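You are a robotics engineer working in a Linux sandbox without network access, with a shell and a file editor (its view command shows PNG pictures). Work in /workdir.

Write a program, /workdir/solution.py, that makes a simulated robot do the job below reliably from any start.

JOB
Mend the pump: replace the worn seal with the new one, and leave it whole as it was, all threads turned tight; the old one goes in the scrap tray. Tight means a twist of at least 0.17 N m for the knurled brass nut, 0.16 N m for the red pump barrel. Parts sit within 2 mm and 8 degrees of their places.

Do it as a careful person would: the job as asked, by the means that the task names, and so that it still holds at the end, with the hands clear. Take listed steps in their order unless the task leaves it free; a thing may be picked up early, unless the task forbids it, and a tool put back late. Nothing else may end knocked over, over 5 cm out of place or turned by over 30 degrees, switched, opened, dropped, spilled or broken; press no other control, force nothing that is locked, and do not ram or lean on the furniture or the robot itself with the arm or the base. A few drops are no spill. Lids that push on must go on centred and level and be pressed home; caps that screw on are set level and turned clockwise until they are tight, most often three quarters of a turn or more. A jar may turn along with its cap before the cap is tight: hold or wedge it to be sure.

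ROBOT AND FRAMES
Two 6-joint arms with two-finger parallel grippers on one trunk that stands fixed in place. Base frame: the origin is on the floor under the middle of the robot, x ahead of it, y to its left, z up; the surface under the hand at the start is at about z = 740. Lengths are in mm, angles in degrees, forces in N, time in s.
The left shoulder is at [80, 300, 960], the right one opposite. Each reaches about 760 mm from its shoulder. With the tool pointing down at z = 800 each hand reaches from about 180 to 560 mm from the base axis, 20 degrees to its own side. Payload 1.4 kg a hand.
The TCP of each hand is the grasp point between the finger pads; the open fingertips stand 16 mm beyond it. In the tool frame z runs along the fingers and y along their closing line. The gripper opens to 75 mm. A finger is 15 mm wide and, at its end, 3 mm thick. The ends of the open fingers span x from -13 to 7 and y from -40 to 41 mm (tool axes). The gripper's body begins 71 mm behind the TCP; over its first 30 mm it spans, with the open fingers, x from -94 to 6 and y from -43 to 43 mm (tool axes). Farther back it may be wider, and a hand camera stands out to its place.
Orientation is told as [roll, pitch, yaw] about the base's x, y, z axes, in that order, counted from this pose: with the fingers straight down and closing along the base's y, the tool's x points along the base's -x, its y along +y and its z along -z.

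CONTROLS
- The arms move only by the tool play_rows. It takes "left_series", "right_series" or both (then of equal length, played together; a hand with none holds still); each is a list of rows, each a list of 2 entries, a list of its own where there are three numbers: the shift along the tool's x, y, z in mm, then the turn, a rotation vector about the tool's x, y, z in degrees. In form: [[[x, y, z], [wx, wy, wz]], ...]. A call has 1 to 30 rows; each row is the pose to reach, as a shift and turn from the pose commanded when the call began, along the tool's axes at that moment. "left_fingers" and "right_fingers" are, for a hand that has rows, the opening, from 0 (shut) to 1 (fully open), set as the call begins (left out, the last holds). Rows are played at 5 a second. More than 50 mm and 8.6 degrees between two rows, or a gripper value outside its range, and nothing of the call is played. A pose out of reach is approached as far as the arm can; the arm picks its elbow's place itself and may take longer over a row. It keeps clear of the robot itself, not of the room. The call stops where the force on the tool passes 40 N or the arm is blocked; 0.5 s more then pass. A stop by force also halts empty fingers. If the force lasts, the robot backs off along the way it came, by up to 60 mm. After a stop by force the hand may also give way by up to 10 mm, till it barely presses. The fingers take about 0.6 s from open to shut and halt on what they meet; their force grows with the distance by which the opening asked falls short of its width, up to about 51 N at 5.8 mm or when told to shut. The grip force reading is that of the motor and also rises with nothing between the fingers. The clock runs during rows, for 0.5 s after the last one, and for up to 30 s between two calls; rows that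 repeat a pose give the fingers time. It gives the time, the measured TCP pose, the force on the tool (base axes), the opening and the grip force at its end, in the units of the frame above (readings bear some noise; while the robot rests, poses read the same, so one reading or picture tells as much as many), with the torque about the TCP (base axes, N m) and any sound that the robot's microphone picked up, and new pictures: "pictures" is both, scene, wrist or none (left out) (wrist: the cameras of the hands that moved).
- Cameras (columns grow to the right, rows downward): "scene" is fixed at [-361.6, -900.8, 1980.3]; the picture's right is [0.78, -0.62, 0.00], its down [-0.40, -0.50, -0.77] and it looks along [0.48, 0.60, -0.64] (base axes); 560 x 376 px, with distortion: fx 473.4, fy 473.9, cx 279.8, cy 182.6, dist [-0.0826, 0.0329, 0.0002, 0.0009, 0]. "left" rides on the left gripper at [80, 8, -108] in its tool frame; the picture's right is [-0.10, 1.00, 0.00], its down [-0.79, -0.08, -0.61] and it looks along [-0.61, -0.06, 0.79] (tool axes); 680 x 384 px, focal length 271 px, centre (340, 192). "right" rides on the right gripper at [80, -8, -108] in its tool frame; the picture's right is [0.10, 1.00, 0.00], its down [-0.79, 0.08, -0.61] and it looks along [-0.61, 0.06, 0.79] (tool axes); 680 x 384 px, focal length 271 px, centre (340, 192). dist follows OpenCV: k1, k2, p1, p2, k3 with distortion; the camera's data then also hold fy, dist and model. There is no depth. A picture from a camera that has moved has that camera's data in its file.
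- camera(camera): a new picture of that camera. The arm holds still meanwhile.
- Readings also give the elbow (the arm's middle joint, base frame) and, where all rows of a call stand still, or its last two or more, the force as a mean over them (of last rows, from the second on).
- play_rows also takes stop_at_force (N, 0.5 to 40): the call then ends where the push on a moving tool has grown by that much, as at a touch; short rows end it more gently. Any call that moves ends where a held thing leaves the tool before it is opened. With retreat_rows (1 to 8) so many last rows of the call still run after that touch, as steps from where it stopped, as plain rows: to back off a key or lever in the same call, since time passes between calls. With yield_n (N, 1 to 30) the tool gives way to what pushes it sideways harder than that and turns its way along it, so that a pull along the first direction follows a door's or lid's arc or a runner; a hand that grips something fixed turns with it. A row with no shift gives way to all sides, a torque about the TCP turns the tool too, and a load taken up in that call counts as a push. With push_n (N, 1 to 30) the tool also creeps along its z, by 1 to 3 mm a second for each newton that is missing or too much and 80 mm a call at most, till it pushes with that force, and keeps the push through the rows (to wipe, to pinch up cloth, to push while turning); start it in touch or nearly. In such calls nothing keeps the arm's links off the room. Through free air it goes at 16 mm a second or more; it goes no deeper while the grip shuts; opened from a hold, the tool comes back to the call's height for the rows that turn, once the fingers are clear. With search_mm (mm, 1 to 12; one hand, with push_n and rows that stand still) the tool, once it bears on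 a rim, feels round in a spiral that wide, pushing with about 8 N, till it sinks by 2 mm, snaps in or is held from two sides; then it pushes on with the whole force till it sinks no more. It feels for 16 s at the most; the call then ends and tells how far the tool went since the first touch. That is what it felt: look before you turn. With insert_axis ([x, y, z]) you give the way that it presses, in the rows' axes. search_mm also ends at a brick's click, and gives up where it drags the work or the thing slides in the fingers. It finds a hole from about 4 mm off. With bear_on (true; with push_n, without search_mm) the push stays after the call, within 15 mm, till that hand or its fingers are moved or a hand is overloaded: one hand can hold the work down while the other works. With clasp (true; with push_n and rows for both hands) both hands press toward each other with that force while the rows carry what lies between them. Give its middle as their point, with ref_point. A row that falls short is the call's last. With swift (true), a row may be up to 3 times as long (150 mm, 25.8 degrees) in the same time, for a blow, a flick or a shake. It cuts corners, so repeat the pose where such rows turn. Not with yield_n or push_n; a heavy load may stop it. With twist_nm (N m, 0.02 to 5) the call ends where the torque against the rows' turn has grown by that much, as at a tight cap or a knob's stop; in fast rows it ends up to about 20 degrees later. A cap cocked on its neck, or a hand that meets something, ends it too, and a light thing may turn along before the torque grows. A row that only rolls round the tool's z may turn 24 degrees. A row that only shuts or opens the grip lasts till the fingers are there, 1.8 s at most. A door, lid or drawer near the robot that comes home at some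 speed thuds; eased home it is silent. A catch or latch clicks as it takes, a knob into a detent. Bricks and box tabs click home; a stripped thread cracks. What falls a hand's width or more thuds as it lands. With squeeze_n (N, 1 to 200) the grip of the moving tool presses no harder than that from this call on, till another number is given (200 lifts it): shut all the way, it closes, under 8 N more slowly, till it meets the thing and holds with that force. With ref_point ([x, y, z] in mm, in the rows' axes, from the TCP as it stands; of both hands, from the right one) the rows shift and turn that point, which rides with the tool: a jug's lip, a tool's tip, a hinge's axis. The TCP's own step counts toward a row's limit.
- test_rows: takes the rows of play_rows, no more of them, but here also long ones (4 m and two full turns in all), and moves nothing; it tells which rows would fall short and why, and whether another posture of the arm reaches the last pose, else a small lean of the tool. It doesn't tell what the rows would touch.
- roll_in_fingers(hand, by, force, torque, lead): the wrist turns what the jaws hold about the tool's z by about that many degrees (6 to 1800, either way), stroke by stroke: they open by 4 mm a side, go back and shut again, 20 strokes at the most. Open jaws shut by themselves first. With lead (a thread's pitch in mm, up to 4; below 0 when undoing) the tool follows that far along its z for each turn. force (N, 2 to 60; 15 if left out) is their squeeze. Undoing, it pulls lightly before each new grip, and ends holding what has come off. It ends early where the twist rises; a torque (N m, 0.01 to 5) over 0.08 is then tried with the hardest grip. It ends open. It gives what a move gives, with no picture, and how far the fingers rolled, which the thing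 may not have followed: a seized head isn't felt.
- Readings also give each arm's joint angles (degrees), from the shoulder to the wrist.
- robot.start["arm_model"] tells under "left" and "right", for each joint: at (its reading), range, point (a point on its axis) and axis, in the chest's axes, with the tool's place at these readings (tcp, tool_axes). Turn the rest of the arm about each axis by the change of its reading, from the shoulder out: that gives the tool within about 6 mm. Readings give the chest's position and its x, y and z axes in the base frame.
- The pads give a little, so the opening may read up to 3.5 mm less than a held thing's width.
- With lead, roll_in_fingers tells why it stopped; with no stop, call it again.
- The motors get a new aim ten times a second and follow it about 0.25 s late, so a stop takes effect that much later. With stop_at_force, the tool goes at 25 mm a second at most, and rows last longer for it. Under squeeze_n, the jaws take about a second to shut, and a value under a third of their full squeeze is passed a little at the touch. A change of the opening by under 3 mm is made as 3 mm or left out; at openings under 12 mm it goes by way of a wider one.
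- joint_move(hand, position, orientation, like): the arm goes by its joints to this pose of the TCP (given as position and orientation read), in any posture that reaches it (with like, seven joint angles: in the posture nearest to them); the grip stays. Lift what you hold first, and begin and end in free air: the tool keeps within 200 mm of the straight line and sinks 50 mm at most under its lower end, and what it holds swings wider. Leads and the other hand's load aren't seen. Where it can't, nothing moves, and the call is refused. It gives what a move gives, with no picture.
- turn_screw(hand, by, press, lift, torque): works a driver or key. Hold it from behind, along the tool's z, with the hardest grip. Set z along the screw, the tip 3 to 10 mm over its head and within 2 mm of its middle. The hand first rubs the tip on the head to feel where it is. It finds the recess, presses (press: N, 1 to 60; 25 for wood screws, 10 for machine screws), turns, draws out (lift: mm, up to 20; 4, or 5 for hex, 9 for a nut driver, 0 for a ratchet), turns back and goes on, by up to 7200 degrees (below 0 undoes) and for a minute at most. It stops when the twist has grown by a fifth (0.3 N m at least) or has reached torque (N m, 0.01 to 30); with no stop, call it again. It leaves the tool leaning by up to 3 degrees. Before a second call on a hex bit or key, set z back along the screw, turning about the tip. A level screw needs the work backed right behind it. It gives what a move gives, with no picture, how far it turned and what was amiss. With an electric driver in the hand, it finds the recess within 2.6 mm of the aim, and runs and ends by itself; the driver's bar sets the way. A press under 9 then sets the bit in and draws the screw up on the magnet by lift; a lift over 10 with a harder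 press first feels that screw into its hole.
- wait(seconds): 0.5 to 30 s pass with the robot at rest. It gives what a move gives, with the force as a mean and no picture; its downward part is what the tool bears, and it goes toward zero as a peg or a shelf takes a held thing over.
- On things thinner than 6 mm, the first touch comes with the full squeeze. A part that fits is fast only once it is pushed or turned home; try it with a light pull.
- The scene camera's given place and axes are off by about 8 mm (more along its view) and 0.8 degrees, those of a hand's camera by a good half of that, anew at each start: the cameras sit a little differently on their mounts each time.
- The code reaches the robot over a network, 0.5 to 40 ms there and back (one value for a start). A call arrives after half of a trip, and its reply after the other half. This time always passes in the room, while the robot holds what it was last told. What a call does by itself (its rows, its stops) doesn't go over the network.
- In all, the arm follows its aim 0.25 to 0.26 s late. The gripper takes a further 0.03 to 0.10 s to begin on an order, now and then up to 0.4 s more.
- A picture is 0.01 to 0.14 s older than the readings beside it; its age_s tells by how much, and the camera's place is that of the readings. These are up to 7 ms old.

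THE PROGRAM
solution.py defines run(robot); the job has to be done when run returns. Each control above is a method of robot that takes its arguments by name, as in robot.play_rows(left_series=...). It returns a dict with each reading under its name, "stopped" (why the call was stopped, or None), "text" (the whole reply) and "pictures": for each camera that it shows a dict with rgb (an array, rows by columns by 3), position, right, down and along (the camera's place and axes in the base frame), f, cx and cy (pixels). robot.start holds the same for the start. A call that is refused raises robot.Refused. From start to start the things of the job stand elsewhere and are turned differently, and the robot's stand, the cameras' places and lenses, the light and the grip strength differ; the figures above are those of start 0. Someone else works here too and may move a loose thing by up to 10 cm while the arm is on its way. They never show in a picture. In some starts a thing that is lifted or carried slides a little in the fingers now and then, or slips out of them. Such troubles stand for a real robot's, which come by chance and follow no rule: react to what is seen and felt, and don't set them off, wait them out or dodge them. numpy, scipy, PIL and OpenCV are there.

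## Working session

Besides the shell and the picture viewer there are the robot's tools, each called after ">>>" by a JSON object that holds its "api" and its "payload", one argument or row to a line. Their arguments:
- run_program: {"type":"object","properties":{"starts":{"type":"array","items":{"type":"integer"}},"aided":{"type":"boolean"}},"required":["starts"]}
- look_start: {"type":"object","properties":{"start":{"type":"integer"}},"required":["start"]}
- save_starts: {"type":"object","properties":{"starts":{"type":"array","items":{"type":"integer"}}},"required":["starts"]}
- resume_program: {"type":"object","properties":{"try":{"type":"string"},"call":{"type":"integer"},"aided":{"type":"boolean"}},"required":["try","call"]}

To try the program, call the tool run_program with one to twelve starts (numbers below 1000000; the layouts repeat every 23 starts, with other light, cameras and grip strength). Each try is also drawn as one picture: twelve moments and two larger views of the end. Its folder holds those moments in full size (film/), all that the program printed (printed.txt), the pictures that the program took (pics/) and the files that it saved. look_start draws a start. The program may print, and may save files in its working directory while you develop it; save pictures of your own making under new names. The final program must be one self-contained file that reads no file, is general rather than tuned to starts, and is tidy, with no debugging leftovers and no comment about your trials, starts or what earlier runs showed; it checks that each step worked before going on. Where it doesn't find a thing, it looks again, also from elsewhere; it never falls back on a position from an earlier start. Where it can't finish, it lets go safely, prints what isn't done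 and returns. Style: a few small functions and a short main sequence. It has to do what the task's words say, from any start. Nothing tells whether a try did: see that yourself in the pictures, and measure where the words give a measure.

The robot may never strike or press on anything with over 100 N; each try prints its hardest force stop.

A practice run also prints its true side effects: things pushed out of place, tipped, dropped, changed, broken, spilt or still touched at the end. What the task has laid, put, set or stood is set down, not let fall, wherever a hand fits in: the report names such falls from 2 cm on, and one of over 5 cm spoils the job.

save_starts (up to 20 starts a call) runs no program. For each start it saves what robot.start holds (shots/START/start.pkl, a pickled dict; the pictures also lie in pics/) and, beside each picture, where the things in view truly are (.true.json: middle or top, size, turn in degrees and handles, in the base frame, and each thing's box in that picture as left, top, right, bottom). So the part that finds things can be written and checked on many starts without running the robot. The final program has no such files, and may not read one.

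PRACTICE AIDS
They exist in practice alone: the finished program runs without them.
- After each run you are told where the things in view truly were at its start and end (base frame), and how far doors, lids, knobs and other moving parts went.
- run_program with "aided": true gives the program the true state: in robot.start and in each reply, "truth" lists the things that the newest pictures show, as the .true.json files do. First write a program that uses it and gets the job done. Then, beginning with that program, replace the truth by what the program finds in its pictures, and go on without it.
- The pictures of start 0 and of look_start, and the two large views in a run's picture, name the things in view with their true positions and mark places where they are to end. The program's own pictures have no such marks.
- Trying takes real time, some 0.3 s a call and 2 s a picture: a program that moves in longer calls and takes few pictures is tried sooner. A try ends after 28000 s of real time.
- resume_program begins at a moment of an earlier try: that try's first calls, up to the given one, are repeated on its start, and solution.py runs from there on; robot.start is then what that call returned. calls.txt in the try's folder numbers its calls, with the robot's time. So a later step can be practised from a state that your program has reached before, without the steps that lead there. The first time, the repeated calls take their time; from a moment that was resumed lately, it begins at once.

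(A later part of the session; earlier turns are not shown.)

```bash
cd /workdir/dev; wc -l p1_base.py p2_hand.py p3_job.py; cat p1_base.py
```

```text
  364 p1_base.py
  166 p2_hand.py
  571 p3_job.py
 1101 total
"""Replaces the worn cup seal of a hand pump, guided by the hand cameras."""
from contextlib import suppress
from copy import copy
from dataclasses import dataclass
from itertools import product

import cv2
import numpy as np
from numpy.linalg import norm
from scipy.optimize import least_squares
from scipy.spatial.transform import Rotation

TABLE = 740.0
UP = np.array([0.0, 0.0, 1.0])
DOWN = np.diag([-1.0, 1.0, -1.0])


class Trouble(Exception):
    """A step cannot be completed."""


class Setback(Trouble):
    """A step has gone wrong in a way that another attempt may mend."""


# ---------------------------------------------------------------- geometry

def turn(vector):
    return Rotation.from_rotvec(vector, degrees=True).as_matrix()


def angle(matrix):
    return Rotation.from_matrix(matrix).as_rotvec(degrees=True)


def bearing(vector):
    return np.degrees(np.arctan2(vector[1], vector[0]))


class Pose:
    def __init__(self, p=(0, 0, 0), R=np.eye(3)):
        self.p, self.R = np.array(p, float), R

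    def __matmul__(self, other):
        if isinstance(other, Pose):
            return Pose(self.p + self.R @ other.p, self.R @ other.R)
        return other @ self.R.T + self.p

    def inv(self):
        return Pose(-self.R.T @ self.p, self.R.T)

    def moved(self, shift, rotation=(0, 0, 0)):
        return Pose(self.p + shift, turn(rotation) @ self.R)

    def steps_to(self, other, mm, degrees=7.0):
        shift, rotation = other.p - self.p, angle(other.R @ self.R.T)
        n = int(max(1, np.ceil(norm(shift) / mm), np.ceil(norm(rotation) / degrees)))
        return [self.moved(shift * k / n, rotation * k / n) for k in range(1, n + 1)]


def upright(point, yaw=0.0):
    return Pose(point, turn(UP * yaw))


def grasp(tips, lean):
    """The tool in an upright part's frame, with the fingertips `tips` above the part's foot."""
    R = turn([0, -lean, 0]) @ DOWN
    return Pose(UP * tips - R @ [lean / 6 - 2, 0, 16], R)


def lean_of(hold):
    return -angle(hold.R @ DOWN)[1]


def lathe(*profile, n=48):
    a = np.linspace(0, 2 * np.pi, n, endpoint=False)
    return np.vstack([np.c_[r * np.cos(a), r * np.sin(a), np.full(n, z)] for r, z in profile])


def box(xs, ys, zs):
    return np.stack(np.meshgrid(xs, ys, zs), -1).reshape(-1, 3).astype(float)


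# ---------------------------------------------------------------- the things of the job
# A body is (points of a convex shape, RGB weights that make it brighter than its background, layer);
# it hides the bodies of its own and of lower layers. A mark is (points, the colour to be seen there).

BLUE, BRIGHT, RED, DARK = (-1, 0, 1), (.5, .5, 0), (1, -1.6, 0), (-1, 0, .5)
GREEN, GREY, BRASS, SHADE = (-1, 1, 0), (-.4, 0, 1), (.2, 1, -1.8), (-.5, -.5, 0)


@dataclass(eq=False)
class Thing:
    name: str
    bodies: list
    marks: list
    bulk: list  # upright cylinders to keep clear of: x, y, radius, height


@dataclass(eq=False)
class Part(Thing):
    width: float
    seat: float  # height of its foot in the whole pump
    tips: float  # height of the fingertips above its foot, for carrying
    squeeze: float
    deeper: float = 0  # how much lower they grip it on the rod
    pitch: float = 0
    travel: float = 0  # length of its thread
    leans: tuple = (15, 22, 28, 35)  # of the hand; the larger ones reach farther

    @property
    def rod_hold(self):
        return grasp(self.tips - self.deeper, self.leans[0])

    def pinched(self, width):
        """Its bodies between fingers that are so far apart."""
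        scale = min(1, (width + .3) / self.width) if self is SEAL else 1
        return [(points * [1, scale, 1], colour, layer) for points, colour, layer in self.bodies]


def spot(colour, radius, z):
    return [(lathe((radius, z), (radius / 2, z), n=5), colour), (lathe((27, z), n=12), 'wood')]


SEAL = Part('new seal', [(lathe((13, 0), (14, 1.5), (14.05, 9.5)), GREEN, 5)], spot('green', 10, 6), [(0, 0, 15, 10)],
            width=28, seat=115, tips=1.4, squeeze=1)
WORN = Part('worn seal', [(lathe((13.9, 1.5), (14.5, 10)), SHADE, 5)], spot('dark', 9, 7), [(0, 0, 15, 10)],
            width=29, seat=115, tips=1, squeeze=30)
SPREADER = Part('spreader', [(lathe((11, 0), (11, 16)), GREY, 5), (lathe((3.3, 16), n=16), SHADE, 6)],
                spot('grey', 8, 10), [(0, 0, 11, 16)], width=21, seat=118, tips=10.5, squeeze=30)
NUT = Part('nut', [(lathe((12.5, .7), (12.5, 9)), BRASS, 7), (lathe((3.3, 9), n=16), SHADE, 8)],
           spot('brass', 9, 6), [(0, 0, 13, 9)], width=25, seat=134, tips=1.4, squeeze=30, deeper=5.4, pitch=1, travel=6.3)
BARREL = Part('barrel', [(lathe((17.5, 0), (17.5, 13.4)), RED, 10), (lathe((16.6, 13.4), (16.6, 102.4)), RED, 10),
                         (lathe((18.1, 102.4), (18.1, 119.7), (16.6, 121.2)), DARK, 11),
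                         (lathe((8, 121.2), (8, 128)), None, 12)],
              [(lathe((9, 5), (9, 40), (9, 80), n=4), 'red'), (lathe((9, 118), n=4), 'dark'), (lathe((34, 0), n=12), 'wood')],
              [(0, 0, 20, 128)], width=33, seat=50, tips=56, squeeze=200, pitch=1.5, travel=4.6, leans=(20,))
PUMP = Thing('pump', [(box((-38, 38), (-62.4, 62.4), (1.2, 6.9)), BLUE, 0)]
             + [(lathe((4.35, 6.9), (4.35, 12), n=16) + bolt, BRIGHT, 0) for bolt in box((-28.3, 28.3), (-52.6, 52.6), 0)]
             + [(box(xs, (-23, 23), (7, 41)), None, 1) for xs in ((-27, -16), (16, 27))]
             + [(box((-12, 12), (-45, 45), (10, 35)), None, 1), (lathe((18, 35), (18, 50)), None, 1),
                (lathe((4, 50), (4, 108)), None, 2), (lathe((12.9, 108), (12.9, 114)), None, 2)],
             [(box((-31, 31), (-40, -30, 30, 40), 7), 'blue'), (lathe((8, 65), (8, 100), (8, 135), n=3), 'red'),
              (np.r_[box((-50, 50), (-50, 0, 50), 0), box((-25, 25), (-75, 75), 0)], 'wood')],
             [(0, 0, 20, 145), (0, -25, 30, 42), (0, 25, 30, 42)] + [(x, y, 12, 12) for x in (-28, 28) for y in (-52, 52)])
STUD = [(lathe((12.9, 114.8)), GREY, 3), (lathe((3.1, 115), (3.1, 138.4), (2.3, 141)), GREY, 4)]
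STUD_TOP, SEAL_TOP = 141.0, 125.0
TRAY = Thing('scrap tray', [], [(box((-27, 0, 27), (-40, -14, 14, 40), 18), 'grey'),
                                (np.r_[box((-58, 58), (-40, 0, 40), 11), box((-25, 25), (-70, 70), 11)], 'wood')],
             [(0, -17, 44, 22), (0, 17, 44, 22)])

TIP = np.array([[6.4, 7.5, -11.2], [6.5, 2.65, 16], [5.7, .15, 16], [-4.65, .1, 16], [-17.1, .1, 1.9], [6.5, .1, -11.2]])
SHANK = np.array([[6.4, 7.5, -11.2], [-17.1, .1, 1.9], [6.5, .1, -11.2], [7, 29, -65], [-60, 0, -46], [7, 0, -65], [-60, 29, -65]])
PALM = [(box((-94, 6), (-60, 60), (-100, -66)), None, 1)]


def placed(bodies, pose):
    return [(pose @ points, colour, layer) for points, colour, layer in bodies]


def fingers(width, sides=(-1, 1)):
    return [((points + [0, width / 2, 0]) * [1, side, 1], colour, layer)
            for points, colour, layer in ((TIP, DARK, 0), (SHANK, None, 1)) for side in sides]


def envelope(width):
    """Points on the underside of the fingers, the gripper's body and its camera."""
    across = np.linspace(-1, 1, 6)
    return np.r_[box((-5, 6), (-width / 2 - 3, width / 2 + 3), 16), box((-25, -10, 6), across * (width / 2 + 9), -10),
                 box(np.linspace(-60, 6, 4), across * (width / 2 + 20), -45),
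                 box(np.linspace(-94, 6, 6), across * 55, -71), box((30, 60, 80, 100), (-12, 8, 28), -92)]


# ---------------------------------------------------------------- seeing

def best(fits):
    return max(fits, key=lambda fit: fit[1])


class View:
    """A white-balanced picture, the pose of its camera, and the regions that the hand hides."""

    def __init__(self, picture, gain, camera):
        self.rgb, self.camera = picture['rgb'] * np.float32(gain), camera
        self.f, self.centre = picture['f'], np.array([picture['cx'], picture['cy']]) - .5
        self.masks, self.load, self.colours = [], [], None

    def seen_from(self, camera):
        view = copy(self)
        view.camera = camera
        return view

    def pixels(self, points):
        return self.f * points[..., :2] / np.maximum(points[..., 2:], 1) + self.centre

    def hull(self, points):
        return cv2.convexHull(self.pixels(points).astype(np.float32))

    def hulls(self, bodies, pose):
        return [self.hull(self.camera.inv() @ pose @ points) for points, _, _ in bodies]

    def classify(self):
        rgb = cv2.GaussianBlur(self.rgb, (0, 0), .8)
        r, g, b = np.log(rgb + 4).transpose(2, 0, 1)
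        r, b, light = r - g, b - g, rgb.mean(2)
        seen = np.pad(np.ones(np.array(light.shape) - 2, np.uint8), 1)
        for hull in self.masks + self.load:
            cv2.fillConvexPoly(seen, np.int32(hull), 0)
        colours = dict(wood=(abs(r - .28) < .09) & (abs(b + .42) < .12) & (light > 50), green=(r < -.3) & (b < -.35),
                       brass=(abs(r - .45) < .35) & (b < -.9), red=r > .95, blue=(r < .03) & (b > -.1),
                       grey=(abs(r - .1) < .1) & (b > -.3) & (light > 55), dark=(abs(r - .3) < .3) & (light < 65))
        return {name: pixels & (seen > 0) for name, pixels in colours.items()}

    def shows(self, colour, points):
        self.colours = self.colours or self.classify()
        image = self.colours[colour]
        uv = np.clip(np.round(self.pixels(self.camera.inv() @ points)), 0, np.array(image.shape[::-1]) - 1).astype(int)
        return image[uv[..., 1], uv[..., 0]]

    def search(self, marks, places):
        """Pose and score of the place where the picture best shows the marks' colours."""
        found = None, 0
        for yaw in range(-90, 90, 10):
            left, score = places, np.ones(len(places))
            for points, colour in marks:
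                score = score * self.shows(colour, left[:, None] + upright((0, 0, 0), yaw) @ points).mean(1)
                left, score = left[score > .15], score[score > .15]
            if len(left) and score.max() > found[1]:
                top = left[np.argmax(score)]
                found = upright(left[(score > .9 * score.max()) & (norm(left - top, axis=1) < 20)].mean(0), yaw), score.max()
        return found

    def outline(self, bodies, pose, step=2.5):
        """Visible outline samples of each body: its contrast image, model points, outward normals."""
        seen = [pose @ points for points, _, _ in bodies]
        hulls = [self.hull(points) for points in seen]
        for k, (points, colour, layer) in enumerate(bodies):
            if colour is None:
                continue
            uv = self.pixels(seen[k])
            i = cv2.convexHull(uv.astype(np.float32), returnPoints=False).ravel()
            j = np.roll(i, -1)
            side = uv[j] - uv[i]
            length = norm(side, axis=1)
            ends = np.r_[0, np.cumsum(length)]
            s = np.arange(step / 2, ends[-1], max(step, ends[-1] / 400))
            e = np.searchsorted(ends, s) - 1
            t = ((s - ends[e]) / length[e])[:, None]
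            model = points[i[e]] * (1 - t) + points[j[e]] * t
            normal = np.c_[side[e, 1], -side[e, 0]] / length[e, None]
            uv = self.pixels(pose @ model)
            free = np.all((uv > 3) & (uv < np.array(self.rgb.shape[1::-1]) - 4), axis=1)
            before = [hulls[m] for m, body in enumerate(bodies) if m != k and body[2] >= max(layer, 1)]
            for hull in self.masks + self.load + before:
                free &= np.array([cv2.pointPolygonTest(hull, point, True) < -2 for point in uv.tolist()], bool)
            if free.sum() > 1:
                yield self.rgb @ np.float32(colour), model[free], normal[free]

    @staticmethod
    def edges(image, uv, normal, reach):
        """The steepest fall of the image along each normal, and whether it is a clear edge."""
        s = np.arange(-reach - 1.5, reach + 1.6, .5)
        profile = 0
        for along in (-1, 0, 1):
            at = np.float32((uv + along * normal[:, ::-1] * [-1, 1])[:, None] + s[:, None] * normal[:, None])
            profile = profile + cv2.remap(image, at, None, cv2.INTER_LINEAR, borderMode=cv2.BORDER_REPLICATE) / 3
        fall = (profile[:, :-4] + profile[:, 1:-3] - profile[:, 3:-1] - profile[:, 4:]) / 2
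        s = s[2:-2]
        k = 1 + np.argmax((fall * np.exp(-.5 * (s / reach) ** 2))[:, 1:-1], axis=1)
        a, b, c = (fall[np.arange(len(k)), k + d] for d in (-1, 0, 1))
        offset = s[k] + .5 * np.clip((a - c) / np.minimum(2 * (a - 2 * b + c), -1e-6), -1, 1)
        return uv + offset[:, None] * normal, b > max(2, .3 * np.median(b))

    def best_shift(self, bodies, pose, span):
        score = np.zeros((2 * span + 1, 2 * span + 1))
        score[span, span] = 1
        for image, model, normal in self.outline(bodies, pose, 4):
            image = cv2.GaussianBlur(image, (0, 0), 1.5)
            gx, gy = (np.pad(cv2.Sobel(image, -1, *d) / 8, span) for d in ((1, 0), (0, 1)))
            for (u, v), n in zip(np.round(self.pixels(pose @ model)).astype(int), normal):
                window = np.s_[v:v + 2 * span + 1, u:u + 2 * span + 1]
                score += np.clip(-gx[window] * n[0] - gy[window] * n[1], -3, 6)
        return np.array(np.unravel_index(np.argmax(score), score.shape)[::-1]) - span

    def planes(self, bodies, pose, reach):
        """For each outline sample: its model point, the plane of the edge near it (scaled to pixels), and its clarity."""
        pose = self.camera.inv() @ pose
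        for image, model, normal in self.outline(bodies, pose):
            found, clear = self.edges(image, self.pixels(pose @ model), normal, reach)
            across = np.c_[normal * self.f, ((self.centre - found) * normal).sum(1)] / (pose @ model)[:, 2:] @ self.camera.R.T
            yield model, across, across @ self.camera.p, clear

    def fit(self, bodies, guess, mm, degrees, span, *others):
        """The pose near the guess where the bodies' outline meets the edges, and the share that does."""
        spread = np.r_[np.broadcast_to(mm, 3), np.broadcast_to(degrees, 3)]
        pose = lambda d: guess.moved(d[:3], d[3:])
        soft = lambda e: np.sign(e) * np.sqrt(np.log1p(e * e))
        seen = self.camera.inv() @ guess
        shift = self.best_shift(bodies, seen, span) * (seen @ bodies[0][0])[:, 2].mean() / self.f
        d = np.r_[self.camera.R[:, :2] @ shift, 0, 0, 0]
        for reach in (6, 4, 2.5, 2):
            samples = [sample for view in (self, *others) for sample in view.planes(bodies, pose(d), reach)]
            if not samples:
                return guess, 0.0
            model, across, offset, clear = map(np.concatenate, zip(*samples))
            miss = lambda d: ((pose(d) @ model * across).sum(1) - offset)[clear]
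            d = least_squares(lambda d: np.r_[soft(miss(d) * 5 / reach), d / spread], d).x
        return pose(d), np.sum(abs(miss(d)) < .7) / len(model)


# ---------------------------------------------------------------- the arm

class Arm:
    """Kinematics of one arm, from the model that the robot gives."""

    def __init__(self, start, side):
        model = start['arm_model'][side]
        self.used = [k for k, axis in enumerate(model['axis']) if any(axis)]
        chest = Pose(start['chest position'], np.array(start['chest axes']).T)
        self.points = chest @ np.array(model['point'])[self.used]
        self.axes = np.array(model['axis'])[self.used] @ chest.R.T
        self.axes /= norm(self.axes, axis=1)[:, None]
        self.rest, self.limits = np.array(model['at'])[self.used], np.array(model['range'])[self.used]
        self.tool = chest @ Pose(model['tcp'], Rotation.from_matrix(np.array(model['tool_axes']).T).as_matrix())

    def forward(self, q):
        """Tool pose and Jacobian."""
        link, points, axes = Pose(), [], []
        for point, axis, R in zip(self.points, self.axes, turn(self.axes * (q - self.rest)[:, None])):
            points.append(link @ point)
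            axes.append(link.R @ axis)
            link = link @ Pose(point - R @ point, R)
        tool = link @ self.tool
        return tool, np.c_[np.radians(np.cross(axes, tool.p - np.array(points))), axes].T

    def solve(self, pose, q, margin=0.0):
        """Joint angles for the pose, or None if it is out of reach."""
        for _ in range(15):
            tool, jacobian = self.forward(q)
            miss = np.r_[pose.p - tool.p, angle(pose.R @ tool.R.T)]
            if norm(miss) < .01:
                return q
            step = np.linalg.lstsq(jacobian, miss, rcond=None)[0]
            q = np.clip(q + step * min(1, 40 / abs(step).max()), *(self.limits + [margin, -margin]).T)
        return None

    def reaches(self, pose):
        q = self.solve(pose, self.rest, 3)
        return q is not None and q[2] < 160

    def outward(self, point):
        return bearing(point - self.points[0])

    def drawn_in(self, pose):
        """The pose, moved towards the shoulder as far as it takes to reach it."""
        inward = turn(UP * self.outward(pose.p)) @ [-1, 0, 0]
        for distance in range(0, 150, 6):
            if self.reaches(pose.moved(inward * distance)):
                return pose.moved(inward * distance)
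        raise Trouble('a pose is out of reach')

    def angles(self, pose, q):
        q = self.solve(pose, q)
        return self.solve(self.drawn_in(pose), self.rest, 3) if q is None else q
```

```bash
cd /workdir/dev; cat p2_hand.py
```

```text
class Hand:
    """One hand. Poses are true ones; `error` and `twist` tell them from what the motors read."""

    FRICTION = np.array([.3, .6, .5, .4, .5, .45])
    SOFTNESS = np.degrees(np.degrees(1e-3)) / np.array([80, 80, 80, 10, 10, 10])
    SHIVER = np.array([.6, 2, -1.6, 1.5, 1.5, .8])
    FINE = [1, 3, 4]
    WOOD = np.array([150, 112, 72])

    def __init__(self, robot, side):
        self.robot, self.side, self.arm = robot, side, Arm(robot.start, side)
        self.error, self.twist, self.gain = Pose(), Pose(), 1
        self.held = self.hold = None
        self.note(robot.start)
        self.aim, self.goal, self.lead, self.sag = self.read, self.read, np.zeros(6), np.zeros(6)
        picture = robot.start['pictures'][side]
        axes = Rotation.from_matrix(np.array([picture['right'], picture['down'], picture['along']]).T)
        self.mount = self.read.inv() @ Pose(picture['position'], axes.as_matrix())

    def note(self, reply):
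        value = lambda name: np.array(reply[f'{self.side}_{name}'], float)
        self.read = Pose(value('position'), Rotation.from_euler('xyz', value('orientation'), degrees=True).as_matrix() @ DOWN)
        self.width, self.torque, self.q = value('width'), value('torque'), value('joint angles')[self.arm.used]
        self.stopped = reply['stopped']
        if 'commanded pose is now the measured' in reply['text']:
            self.aim, self.goal, self.lead = self.read, self.read, np.zeros(6)

    def as_true(self, pose):
        pose = pose @ self.twist
        return Pose(pose.p + self.error.p, self.error.R @ pose.R)

    def as_read(self, pose):
        return Pose(pose.p - self.error.p, self.error.R.T @ pose.R) @ self.twist.inv()

    @property
    def pose(self):
        return self.as_true(self.read)

    @property
    def part(self):
        return self.pose @ self.hold.inv()

    def correct(self, true):
        read = self.read @ self.twist
        self.error = Pose(true.p - read.p, true.R @ read.R.T)

    def reaches(self, pose):
        return self.arm.reaches(self.as_read(pose))

    def play(self, aims, opening=None, **options):
        if opening is not None:
            options[self.side + '_fingers'] = min(opening / 75, 1)
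        aims = [step for a, b in zip([self.aim, *aims], aims) for step in a.steps_to(b, 48, 8.4)]
        for first in range(0, len(aims), 30):
            rows = [self.aim.inv() @ aim for aim in aims[first:first + 30]]
            options[self.side + '_series'] = [[row.p.tolist(), angle(row.R).tolist()] for row in rows]
            reply = self.robot.play_rows(**options)
            self.aim = aims[first + len(rows) - 1]
            self.note(reply)
            if self.held and (self.width < 8 or 'left the tool' in str(self.stopped)):
                part, self.held = self.held, None
                raise Setback(f'the {part.name} slipped from the fingers')
            if self.stopped:
                break

    def go(self, *poses, mm=25.0, degrees=7.0, push=0.0, **options):
        """Straight moves. Each joint is led by the dead band of its friction, and by what a downward push bends it."""
        path, aims = [self.goal], []
        for pose in poses:
            path += path[-1].steps_to(self.as_read(pose), mm, degrees)
        q = self.arm.angles(self.goal, self.q)
        for pose in path[1:]:
            before, q = q, self.arm.angles(pose, q)
            self.lead = self.lead + (np.sign(q - before) * self.FRICTION - self.lead) * (1 - np.exp(-abs(q - before) / .3))
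            bend = -push * self.leverage(q)[2] * self.SOFTNESS if push else 0
            aims.append(self.arm.forward(q + self.lead + bend)[0])
        self.goal = self.arm.forward(q)[0]
        self.play(aims, **options)

    def shiver(self, q, amplitude):
        """Comes to the joint angles with a fading shiver, which frees joints from their friction, and learns their sag."""
        self.goal, shaken = self.arm.forward(q)[0], amplitude != 0
        middle = q + self.lead + self.sag * shaken
        self.play([self.arm.forward(middle + amplitude * (1 - k / 12) * (-1) ** k)[0] for k in range(13)])
        self.sag = np.clip(self.sag + .6 * shaken * (q - self.arm.angles(self.read, self.q)), -.7, .7)

    def settle(self, pose, within):
        """Fine positioning by all joints; it needs a few millimetres of room all round."""
        pose = self.as_read(pose)
        for _ in range(3):
            if norm(pose.p - self.read.p) > within:
                self.lead = np.zeros(6)
                self.shiver(self.arm.angles(pose, self.q), self.SHIVER)

    def leverage(self, q):
        """How the held part's foot moves with each joint."""
        tool, jacobian = self.arm.forward(q)
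        return jacobian[:3] + np.radians(np.cross(jacobian[3:].T, tool.R @ self.hold.inv().p)).T

    def trim(self, shift):
        """Moves the held part's foot by a few millimetres: sideways by the wrist, up or down by the shoulder."""
        q = self.arm.angles(self.read, self.q)
        q[self.FINE] += np.linalg.solve(self.leverage(q)[:, self.FINE], shift)
        self.lead = self.FRICTION * [0, -np.sign(shift[2]), 0, 0, 0, 0]
        self.shiver(q, self.SHIVER * [0, 0, 0, 1, 1, 0])

    def sink(self, depth):
        """Lowers the held part by the shoulder alone, so that no other joint jerks."""
        q, aim = self.arm.angles(self.read, self.q), self.arm.angles(self.aim, self.q)
        q[1] -= depth / self.leverage(q)[2, 1]
        self.goal, self.lead = self.arm.forward(q)[0], self.FRICTION * [0, np.sign(depth), 0, 0, 0, 0]
        self.play([self.arm.forward(np.r_[aim[0], q1, aim[2:]])[0] for q1 in np.linspace(aim[1], q[1] + self.lead[1], 7)[1:]])

    def travel(self, pose, above, opening=None):
        """Up, across at a safe height, and down."""
        points = envelope(75) if self.held is None else np.r_[envelope(75), [self.hold.inv().p]]
        lifted = lambda pose: pose.moved(UP * max(0, TABLE + above - (pose @ points)[:, 2].min()))
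        start, end = (self.arm.angles(self.as_read(lifted(end)), self.arm.rest) for end in (self.as_true(self.goal), pose))
        across = [lifted(self.as_true(self.arm.forward(q)[0])) for q in np.linspace(start, end, 5)]
        self.go(lifted(self.as_true(self.goal)))
        self.go(*across, pose, opening=opening)

    def grip(self, part, hold, squeeze):
        """Shuts the fingers and tells whether the part is between them."""
        self.play([self.aim], 0, squeeze_n=squeeze)
        if -(16 if part is SEAL else 4.5) < self.width - part.width < 4.5:
            self.held, self.hold = part, hold
        return self.held is not None

    def release(self, opening):
        self.held = None
        self.play([self.aim], opening)

    def relax(self):
        """Takes the strain off the arm."""
        self.goal, self.lead = self.read, np.zeros(6)
        self.play(self.aim.steps_to(self.read, 10))

    def look(self):
        """A new view. It also tells whether the held part has slid in the fingers."""
        view = View(self.robot.camera(camera=self.side)['pictures'][self.side], self.gain, self.pose @ self.mount)
        view.masks = view.hulls(fingers(self.width) + PALM, self.pose)
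        if self.held:
            bodies, near = self.held.pinched(self.width), view.seen_from(self.hold @ self.mount)
            if self.held is BARREL:
                found, share = best(near.fit(bodies, Pose(UP * -slide), (2, 1, 2), (2, 3, .01), 14) for slide in (0, 14, 28))
            else:
                found, share = near.fit(bodies, Pose(), (2, .5, 1), (.01, 3, .01), 14)
            if share > .6 and (norm(angle(found.R)) > 6 or self.held is BARREL and norm(found.p) > 3):
                self.hold = found.inv() @ self.hold
            elif share > .6 and norm(found.p) > 1.6:
                self.hold = Pose(-found.p) @ self.hold
            view.load = view.hulls(bodies, self.part)
        return view

    def calibrate(self):
        """Finds the camera's white balance and its true place on the hand, seeing the fingers before the bare table."""
        self.gain = self.gain * self.WOOD / np.median(self.look().rgb[:110, 200:480], axis=(0, 1))
        view = self.look().seen_from(Pose())
        view.masks = []
        tool, share = best(view.fit(fingers(self.width), self.mount.inv().moved(UP * z), 6, .5, 12) for z in (-8, 0, 8))
        if share > .75:
            self.mount = tool.inv()
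        return share > .75
```

```bash
cd /workdir/dev; sed -n 1,330p p3_job.py
```

```text
# ---------------------------------------------------------------- the bench

SIDE_YAW = -5


class Bench:
    """What is where: the pump, the parts on it, and the loose things on the table."""

    OUTLOOKS = [((300, 290, 215), -10, 8), ((330, 130, 235), -25, 15), ((390, -10, 215), -45, 15),
                ((440, 270, 200), -25, 22), ((330, 30, 215), 20, 15), ((420, 330, 200), -75, 15)]
    PLACES = box(np.arange(220, 680, 4), np.arange(-260, 440, 4), TABLE)

    def __init__(self, hand, watcher):
        self.hand, self.watcher = hand, watcher
        self.mounted = {part: part.seat for part in (WORN, SPREADER, NUT, BARREL)}
        self.poses = {}

    def on_axis(self, z, yaw=SIDE_YAW):
        return upright(self.poses[PUMP].p + UP * z, yaw)

    def off_axis(self, pose):
        return norm((pose.p - self.poses[PUMP].p)[:2])

    def travel(self, pose, opening=None):
        self.hand.travel(pose, 198 if BARREL in self.mounted else 162, opening)

    def pump_bodies(self):
        parts = [body for part, z in self.mounted.items() for body in placed(part.bodies, Pose(UP * z))]
        return PUMP.bodies + STUD + parts

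    def anchor(self, view, degrees=3.0, span=22):
        """Corrects the view's camera pose by the pump, and tells whether the pump was seen."""
        seen, share = view.fit(self.pump_bodies(), self.poses[PUMP], 12, degrees, span)
        if share > .5:
            view.camera = self.poses[PUMP] @ seen.inv() @ view.camera
        return share > .5

    def locate(self, degrees=3.0, hand=None):
        """Corrects a hand's pose by the pump, and returns the view that did."""
        hand = hand or self.hand
        for span in (22, 45):
            view = hand.look()
            if self.anchor(view, degrees, span):
                hand.correct(view.camera @ hand.mount.inv())
                return view
        raise Setback('the pump is not seen')

    def watch(self):
        """Brings the other hand, fingers shut, to where its camera sees the rod from the side."""
        for yaw in range(85, 40, -10):
            post = self.on_axis(195, yaw) @ upright((-275, 0, 0), -30) @ Pose((124, 0, 0)) @ grasp(0, 30)
            if self.watcher.reaches(post):
                break
        self.watcher.go(post, opening=0)
        for _ in range(2):
            self.locate(hand=self.watcher)

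    def unwatch(self):
        self.watcher.go(upright((310, -360, TABLE)) @ grasp(200, 0))

    def sight(self):
        """Where the held part's foot is from the foot of the pump, as the two cameras see it."""
        hand = self.hand
        near, side = self.locate(1), self.watcher.look()
        near.load = []
        side.masks += side.hulls(fingers(hand.width, [-1]) + PALM, hand.pose)
        tilt = 2 if hand.held is BARREL else .01
        found, share = near.fit(hand.held.pinched(hand.width), hand.part, 3, (tilt, tilt, .01), 0, side)
        if share > .5:
            hand.hold = found.inv() @ hand.pose
        return hand.part.p - self.poses[PUMP].p

    def gauge(self, part):
        """Notes at what height the part sits on the rod, if it is there."""
        self.mounted.pop(part, None)
        views = self.locate(1), self.watcher.look()
        for view in views:
            view.masks += view.hulls(SEAL.bodies, self.on_axis(SEAL.seat)) if part is SPREADER else []
        found, share = best(views[0].fit(part.bodies, self.on_axis(z), (.3, .3, 4), .01, 0, views[1])
                            for z in np.arange(part.seat, STUD_TOP + 1, 4.5))
        if share > .45:
            self.mounted[part] = found.p[2] - TABLE

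    def outlooks(self):
        for (x, y, z), yaw, lean in self.OUTLOOKS:
            self.travel(upright((x, y, TABLE), yaw) @ grasp(z, lean), None if self.hand.held else 75)
            yield self.hand.look()

    def find_pump(self):
        hand = self.hand
        for view in self.outlooks():
            guess, score = view.search(PUMP.marks, self.PLACES)
            seen, share = view.fit(self.pump_bodies(), guess, 25, 6, 20) if score > .25 else (None, 0)
            if share > .6:
                break
        else:
            raise Trouble('the pump is not found')
        self.poses[PUMP] = upright([*seen.p[:2], TABLE], bearing(seen.R[:, 0]))
        hand.correct(self.poses[PUMP] @ seen.inv() @ hand.pose)
        far_read, far_true = hand.read.p, hand.pose.p
        self.travel(self.on_axis(198, hand.arm.outward(seen.p)) @ Pose((-20, 0, 0)) @ grasp(0, 22))
        self.locate()
        slew = bearing(far_read - hand.read.p) - bearing(far_true - hand.pose.p)
        shift = upright(hand.read.p * [1, 1, 0], slew) @ Pose(hand.pose.p * [-1, -1, 0])
        self.poses[PUMP], true = shift @ self.poses[PUMP], shift @ hand.pose
        hand.twist = Pose((-44, 0, 0)) @ upright((0, 0, 0), angle(hand.read.R.T @ true.R)[2]) @ Pose((44, 0, 0))
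        hand.correct(true)

    def spot(self, thing, views):
        """Notes where the views show a loose thing, near its last place if it has one, and tells whether they do."""
        near = norm(self.PLACES - self.poses[thing].p, axis=1) < 120 if thing in self.poses else slice(None)
        pose, score = best(view.search(thing.marks, self.PLACES[near]) for view in views)
        if score > .45:
            self.poses[thing] = pose
        return score > .45

    def survey(self, wanted):
        """Looks over the table, from one outlook after another, until the wanted thing is seen."""
        views = []
        for view in self.outlooks():
            self.anchor(view)
            views.append(view)
            if len(views) > 1 and self.spot(wanted, views):
                break
        else:
            self.poses.pop(wanted, None)
            if not self.spot(wanted, views):
                raise Trouble(f'the {wanted.name} is not found')
        for thing in {TRAY, SEAL} - {wanted, self.hand.held, *self.mounted}:
            self.spot(thing, views)
        return views

    def bulk(self, *others):
        """Middles, radii and heights of all things but those named."""
        rows = np.array([[*(pose @ np.array([x, y, 0]))[:2], radius, height] for thing, pose in self.poses.items()
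                         if thing not in others for x, y, radius, height in thing.bulk])
        return rows[:, :2], rows[:, 2], rows[:, 3]

    def approach(self, point, holds, opening, *others):
        """A frame at the point and a hold with which the hand comes down to it unhindered."""
        hand, (middles, radii, heights) = self.hand, self.bulk(*others)

        def gap(pose):
            points = (pose @ envelope(opening))[:, None]
            return np.maximum(norm(points[..., :2] - middles, axis=2) - radii, points[..., 2] - TABLE - heights).min()

        for rooms in ((35, 22, 12), (4,)):
            for hold, room, yaw in product(holds, rooms, sorted(range(-105, 106, 15), key=abs)):
                frame = upright(point, hand.arm.outward(point) + yaw)
                pose = frame @ hold
                if gap(pose) > room and hand.reaches(pose) and all(
                        gap(hand.arm.drawn_in(pose.moved(UP * z))) > room for z in (60, 110)):
                    return frame, hold
        raise Setback('there is no free way for the hand')

    def free_place(self, part):
        """A bare place on the table, away from other things."""
        views = self.survey(TRAY)
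        places = box(np.arange(280, 420, 10), np.arange(-40, 380, 10), TABLE)
        around = places[:, None] + lathe((5, 0), (22, 0), (40, 0), (60, 0), n=12)
        places = places[np.any([view.shows('wood', around) for view in views], axis=0).all(1)]
        if not len(places):
            raise Setback(f'there is no free place for the {part.name}')
        middles, radii, heights = self.bulk(part)
        room = norm(places[:, None, :2] - middles, axis=2) - radii - .7 * np.maximum(heights, part.bulk[0][3])
        liked = self.poses[PUMP].p + ([-80, 260, 0] if part is BARREL else [-150, 0, 0])
        return places[np.argmax(np.minimum(room.min(1), 50) - .15 * norm(places - liked, axis=1))]

    def recheck(self, thing, close=False):
        """Looks at a loose thing from near by and tells how far it is from where it was thought to be."""
        view, before = self.hand.look(), self.poses[thing]
        seen = close or self.spot(thing, [view])
        if seen and thing.bodies:
            pose, share = view.fit(thing.bodies, upright(self.poses[thing].p), (10, 10, 3), (.7, .7, .01), 12)
            seen = share > .35
            self.poses[thing] = upright(pose.p) if seen else before
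        return norm(self.poses[thing].p - before.p) if seen else np.inf


# ---------------------------------------------------------------- at the table

def pick(bench, part):
    """Takes a loose part from the table."""
    hand, opening, lost = bench.hand, part.width + 20, part not in bench.poses
    for _ in range(6):
        if lost:
            bench.survey(part)
        frame, hold = bench.approach(bench.poses[part].p, [grasp(part.tips, lean) for lean in part.leans], opening, part)
        over = lambda z: Pose(bench.poses[part].p + UP * z, frame.R) @ hold
        bench.travel(over(100 if part is BARREL else 65), opening)
        moved = bench.recheck(part)
        lost = moved == np.inf
        if moved > 25:
            continue
        hand.go(over(18), mm=15)
        if bench.recheck(part, close=True) > 10:
            continue
        hand.settle(over(14 if part.tips < 3 else 0), 2)
        if bench.recheck(part, close=True) > 5:
            continue
        if part.tips < 3:
            hand.go(over(-6), mm=4)
        hand.play([hand.aim] * 2, part.width - 2.6, squeeze_n=200)
        if hand.grip(part, grasp(part.tips, lean_of(frame.inv() @ hand.pose)), part.squeeze):
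            hand.go(over(50), mm=12)
            hand.look()
            del bench.poses[part]
            return
        hand.release(opening)
    raise Trouble(f'the {part.name} cannot be taken')


def set_down(bench, frame):
    """Lowers the held part till it or the fingertips bear on what is below, lets go, and sees that it stays."""
    hand, part = bench.hand, bench.hand.held
    over = lambda z: frame.moved(UP * z) @ hand.hold
    bench.travel(over(32))
    hand.look()
    low = max(0, frame.p[2] - (over(0) @ envelope(0))[:, 2].min())
    hand.go(over(low - 6), mm=4)
    hand.relax()
    hand.release(part.width + (20 if part is BARREL else 12))
    hand.go(over(80 if part is BARREL else 60), mm=12)
    bench.poses[part] = upright(frame.p)
    if bench.recheck(part, close=True) > 20:
        raise Setback(f'the {part.name} is not where it was laid')


def park(bench, place):
    part = bench.hand.held
    set_down(bench, bench.approach(place, [bench.hand.hold], part.width + 20, part)[0])


def scrap(bench):
    """Lays the held seal in the tray."""
    hand, holds, lost = bench.hand, [grasp(WORN.tips, lean) for lean in WORN.leans], TRAY not in bench.poses
    for _ in range(5):
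        if lost:
            bench.survey(TRAY)
        frame, hold = bench.approach(bench.poses[TRAY].p + UP * 4, holds, 42, TRAY, WORN)
        bench.travel(frame.moved(UP * 80) @ hold)
        moved = bench.recheck(TRAY)
        if moved < 25:
            return set_down(bench, Pose(bench.poses[TRAY].p + UP * 4, frame.R) @ hold @ hand.hold.inv())
        lost = moved == np.inf
    raise Trouble('the scrap tray is not found')


# ---------------------------------------------------------------- at the pump

TIGHT = .28  # N m, over what the turning hand reads before the part seats


def foot(bench):
    """Height of the held part's foot above the table."""
    return bench.hand.part.p[2] - TABLE


def slide(bench, z, **options):
    """Moves the held part along the rod."""
    hand = bench.hand
    hand.go(bench.on_axis(z, bearing((hand.as_true(hand.goal) @ hand.hold.inv()).R[:, 0])) @ hand.hold, **options)


def reach_for(bench, part):
    """Brings the open fingers down round a part on the pump."""
    top = 190 if BARREL in bench.mounted else 154
    bench.travel(bench.on_axis(top + 16 - part.rod_hold.p[2]) @ part.rod_hold, part.width + 24)
    bench.locate()
    bench.hand.go(bench.on_axis(bench.mounted[part] + 2) @ part.rod_hold, mm=12)


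def seize(bench, part, yaw=SIDE_YAW, squeeze=200):
    """Grips a part on the pump; the open fingers are already near it."""
    hand = bench.hand
    for _ in range(3):
        bench.locate()
        hand.settle(bench.on_axis(bench.mounted[part], yaw) @ part.rod_hold, 2.5)
        if hand.grip(part, part.rod_hold, squeeze):
            return
        hand.release(part.width + 24)
    raise Setback(f'the {part.name} cannot be gripped')


def stroke(bench, part, hold):
    """The clockwise and the anticlockwise end of the widest turning stroke, and the thread's advance in it."""
    yaws = bench.hand.arm.outward(bench.poses[PUMP].p) + np.arange(-75, 76, 15)
    yaws = [yaw for yaw in yaws if bench.hand.reaches(bench.on_axis(part.seat + part.travel + 12, yaw) @ hold)]
    if len(yaws) < 4:
        raise Setback('the pump is out of reach')
    return yaws[0], yaws[-1], part.pitch * (yaws[-1] - yaws[0]) / 360


def swing(bench, z, hold, yaw, **options):
    """Turns the hand about the rod."""
    hand = bench.hand
    now = bearing((hand.as_true(hand.goal) @ hold.inv()).R[:, 0])
    yaws = np.linspace(now, yaw, 2 + int(abs(yaw - now) / 16))[1:]
    hand.go(*[bench.on_axis(z, yaw) @ hold for yaw in yaws], degrees=8.2, **options)


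def follows(bench, z, lift=15):
    """Whether the gripped part follows a light pull."""
    before = foot(bench)
    slide(bench, z + lift, mm=7)
    if foot(bench) > before + 6:
        return True
    slide(bench, z, mm=7)
    return False


def unscrew(bench, part):
    """Turns the part, stroke by stroke, till it follows a light pull."""
    first, last, advance = stroke(bench, part, part.rod_hold)
    for done in np.arange(bench.mounted[part] - part.seat + advance, 1.7 * part.travel, advance):
        swing(bench, bench.mounted[part], part.rod_hold, first)
        seize(bench, part, first)
        z = bench.mounted[part] = part.seat + min(done, part.travel)
        late = done > .6 * part.travel
        swing(bench, z, part.rod_hold, last, twist_nm=.4 if late else 2)
        if late and follows(bench, z, 15 if done < 1.2 * part.travel else 30):
            return swing(bench, z + 25, part.rod_hold, SIDE_YAW)
        bench.hand.release(part.width + 24)
    raise Setback(f'the {part.name} does not come loose')


def draw_off(bench, part):
    """Frees a part on the pump and lifts it clear of the rod."""
```

```bash
cd /workdir/dev; sed -n 331,800p p3_job.py
```

```text
    reach_for(bench, part)
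    unscrew(bench, part) if part.pitch else seize(bench, part, squeeze=part.squeeze)
    for z in (165, 170, 185, 205):
        slide(bench, z, mm=8)
        bench.hand.look()
        if foot(bench) > 149:
            del bench.mounted[part]
            return
    raise Setback(f'the {part.name} does not come off')


def fetch(bench, part):
    """Brings a loose part over the rod; if it sits badly in the fingers, it is set down and taken anew."""
    hand = bench.hand
    for _ in range(4):
        if not hand.held:
            pick(bench, part)
        bench.travel(bench.on_axis(162) @ hand.hold)
        hand.look()
        if 8 < lean_of(hand.hold) < 31 and hand.hold.p[2] < part.tips + 23:
            return
        park(bench, bench.free_place(part))
    raise Trouble(f'the {part.name} does not stay in the fingers')


def land(bench, top):
    """Sets the held part down on what reaches up to that height, and tells whether it sits centred there."""
    hand = bench.hand
    bench.sight()
    hand.settle(bench.on_axis(STUD_TOP + 14) @ hand.hold, 2.5)
    for attempt in range(7):
        offset, arc = bench.sight() - UP * top, hand.leverage(hand.q)[:, 1]
        high = offset[2] > 6
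        shift = arc * (4 if high else offset[2]) / arc[2] - offset
        if norm(offset[:2]) > 12:
            return False
        if not high and norm(shift[:2]) < .4 + .1 * attempt:
            break
        hand.trim(shift * [1, 1, high])
    hand.sink(max(1, offset[2] + 2))
    hand.trim(np.zeros(3))
    for _ in range(3):
        if hand.held is SEAL and hand.width < 27:
            hand.sink(1.5)
            hand.trim(np.zeros(3))
    return norm(bench.sight()[:2]) < 1.5 and (hand.held is not SEAL or hand.width >= 27)


def press(bench, z):
    """Pushes the held part down the rod, harder only while it sticks, and tells whether it got to that height."""
    hand, push, step = bench.hand, 4, 1
    hand.play([hand.aim], 0, squeeze_n=200)
    while foot(bench) > z + 3:
        before = foot(bench)
        hand.go(bench.on_axis(max(z, before - step)) @ hand.hold, mm=4, push=push)
        bench.locate(1)
        if push > 30 or bench.off_axis(hand.part) > 5:
            return False
        push, step = (push + 4, 1) if foot(bench) > before - 3 else (push, 25)
    for push in (push + 2, push / 2 + 1, 3):
        hand.go(bench.on_axis(z) @ hand.hold, push=push)
    return True


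def lower_barrel(bench):
    """Eases the barrel over the seal and sets it upright on its thread."""
    hand = bench.hand
    hand.sink(8)
    hand.trim(np.zeros(3))
    bench.sight()
    if not press(bench, 105):
        return False
    hand.go(bench.on_axis(66) @ hand.hold, mm=8)
    for _ in range(2):
        bench.sight()
        hand.settle(bench.on_axis(63) @ hand.hold, .8)
    hand.sink(min(15, bench.sight()[2] - BARREL.seat - 3))
    hand.trim(np.zeros(3))
    bench.sight()
    return True


def push_home(bench, part):
    """Presses the held part to its seat, or starts its thread and tries that by a pull."""
    hand, z = bench.hand, part.seat + part.travel
    home = press(bench, z)
    if home and part.pitch:
        bench.unwatch()
        swing(bench, z, hand.hold, stroke(bench, part, hand.hold)[0], push=4, twist_nm=.3)
        return not follows(bench, z)
    return home


def slip_on(bench, part):
    """Slides the held part down the rod."""
    hand = bench.hand
    for _ in range(4):
        bench.watch()
        landed = land(bench, SEAL_TOP) and lower_barrel(bench) if part is BARREL else land(bench, STUD_TOP)
        if landed and push_home(bench, part):
            bench.mounted[part] = part.seat + part.travel
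            return
        hand.relax()
        hand.play([hand.aim], 0, squeeze_n=part.squeeze)
        swing(bench, min(165, foot(bench) + 15), hand.hold, SIDE_YAW, mm=6)
        slide(bench, 165, mm=6)
    raise Setback(f'the {part.name} does not go on')


def tighten(bench, z, idle):
    """Turns on in small steps while the twist rises, and tells whether it has come to TIGHT."""
    hand = bench.hand
    yaw = bearing(hand.part.R[:, 0])
    for step in range(1, 16):
        hand.go(bench.on_axis(z, yaw - 2.5 * step) @ hand.hold)
        hand.play([hand.aim] * 4)
        twist = hand.torque[2] - idle
        if twist > TIGHT or twist < .06 and step > 2:
            break
    return twist > TIGHT


def screw_down(bench, part):
    """Runs the part down its thread, stroke by stroke, and turns it tight."""
    hand, hold, idle = bench.hand, part.rod_hold, []
    first, last, advance = stroke(bench, part, hold)
    for _ in np.arange(0, 1.7 * part.travel, advance):
        z = bench.mounted[part] = max(part.seat, bench.mounted[part] - advance)
        hand.release(part.width + 24)
        swing(bench, z, hold, last)
        seize(bench, part, last)
        swing(bench, z, hold, first, twist_nm=.25)
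        if not hand.stopped:
            idle.append(hand.torque[2])
        elif tighten(bench, z, np.median(idle or [.12])):
            return
    raise Setback(f'the {part.name} does not come tight')


def inspect(bench, part):
    """Lets go, steps back, and sees where on the rod the part sits."""
    hand = bench.hand
    hand.relax()
    hand.release(part.width + 24)
    swing(bench, 0, bench.on_axis(0, bearing(-hand.pose.R[:, 0])).inv() @ hand.pose, SIDE_YAW)
    bench.mounted.setdefault(part, part.seat)
    bench.travel(bench.on_axis(202 if part is BARREL else 165) @ grasp(0, 22))
    bench.watch()
    bench.gauge(part)
    bench.unwatch()


# ---------------------------------------------------------------- the steps of the job

def take_off(bench, part):
    """Takes a part off the pump and lays it aside, the worn seal in the tray."""
    if part is WORN and not bench.hand.held and part not in bench.mounted:
        pick(bench, part)
    elif part not in bench.mounted and not bench.hand.held:
        return
    place = None if part is WORN else bench.free_place(part)
    if part in bench.mounted:
        draw_off(bench, part)
    scrap(bench) if part is WORN else park(bench, place)


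def put_on(bench, part):
    """Puts a part on the pump, tight if it has a thread, and sees that it sits home."""
    if part in bench.mounted:
        reach_for(bench, part)
        seize(bench, part)
        push_home(bench, part)
    else:
        fetch(bench, part)
        slip_on(bench, part)
    if part.pitch:
        screw_down(bench, part)
    inspect(bench, part)
    if bench.mounted.get(part, np.inf) > part.seat + 1.5:
        raise Setback(f'the {part.name} is not home')


def recover(bench, part):
    """After a setback: finds out whether the part is on the rod, in the fingers or on the table."""
    hand = bench.hand
    bench.unwatch()
    if hand.held and part not in bench.mounted and (foot(bench) > 146 or bench.off_axis(hand.part) > 15):
        park(bench, bench.free_place(part))
    elif bench.off_axis(hand.pose) < 35 and part not in bench.poses:
        inspect(bench, part)
    elif part not in bench.mounted:
        hand.release(part.width + 20)
        bench.poses.setdefault(part, upright([*hand.pose.p[:2], TABLE]))


def persist(step, bench, part):
    """Does a step, and after a setback takes it up again."""
    for attempt in range(5):
        try:
            if attempt:
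                recover(bench, part)
            return step(bench, part)
        except Setback as setback:
            print(f'Setback: {setback}')
    raise Trouble(f'the {part.name} keeps going wrong')


def prepare(bench):
    for hand, side in ((bench.watcher, -1), (bench.hand, 1)):
        for x, y in ((290, 320), (270, 260), (270, 380)):
            hand.go(upright((x, y * side, TABLE)) @ grasp(130, -6), opening=75)
            if hand.calibrate():
                break
    bench.unwatch()
    bench.find_pump()


def stand_clear(bench):
    """Lays down what the hand still holds, and takes both hands away."""
    hand = bench.hand
    with suppress(Trouble, hand.robot.Refused):
        if hand.held:
            recover(bench, hand.held)
    with suppress(Trouble, hand.robot.Refused):
        bench.unwatch()
        next(bench.outlooks())


def run(robot):
    bench = Bench(Hand(robot, 'left'), Hand(robot, 'right'))
    steps = [(take_off, part) for part in (BARREL, NUT, SPREADER, WORN)]
    steps += [(put_on, part) for part in (SEAL, SPREADER, NUT, BARREL)]
    try:
        prepare(bench)
        while steps:
            persist(steps[0][0], bench, steps[0][1])
            del steps[0]
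        print('The pump is mended.')
    except (Trouble, robot.Refused) as trouble:
        print(f'Stopped: {trouble}. Not done:', ', '.join(f"{step.__name__.replace('_', ' ')} the {part.name}" for step, part in steps))
    stand_clear(bench)
```

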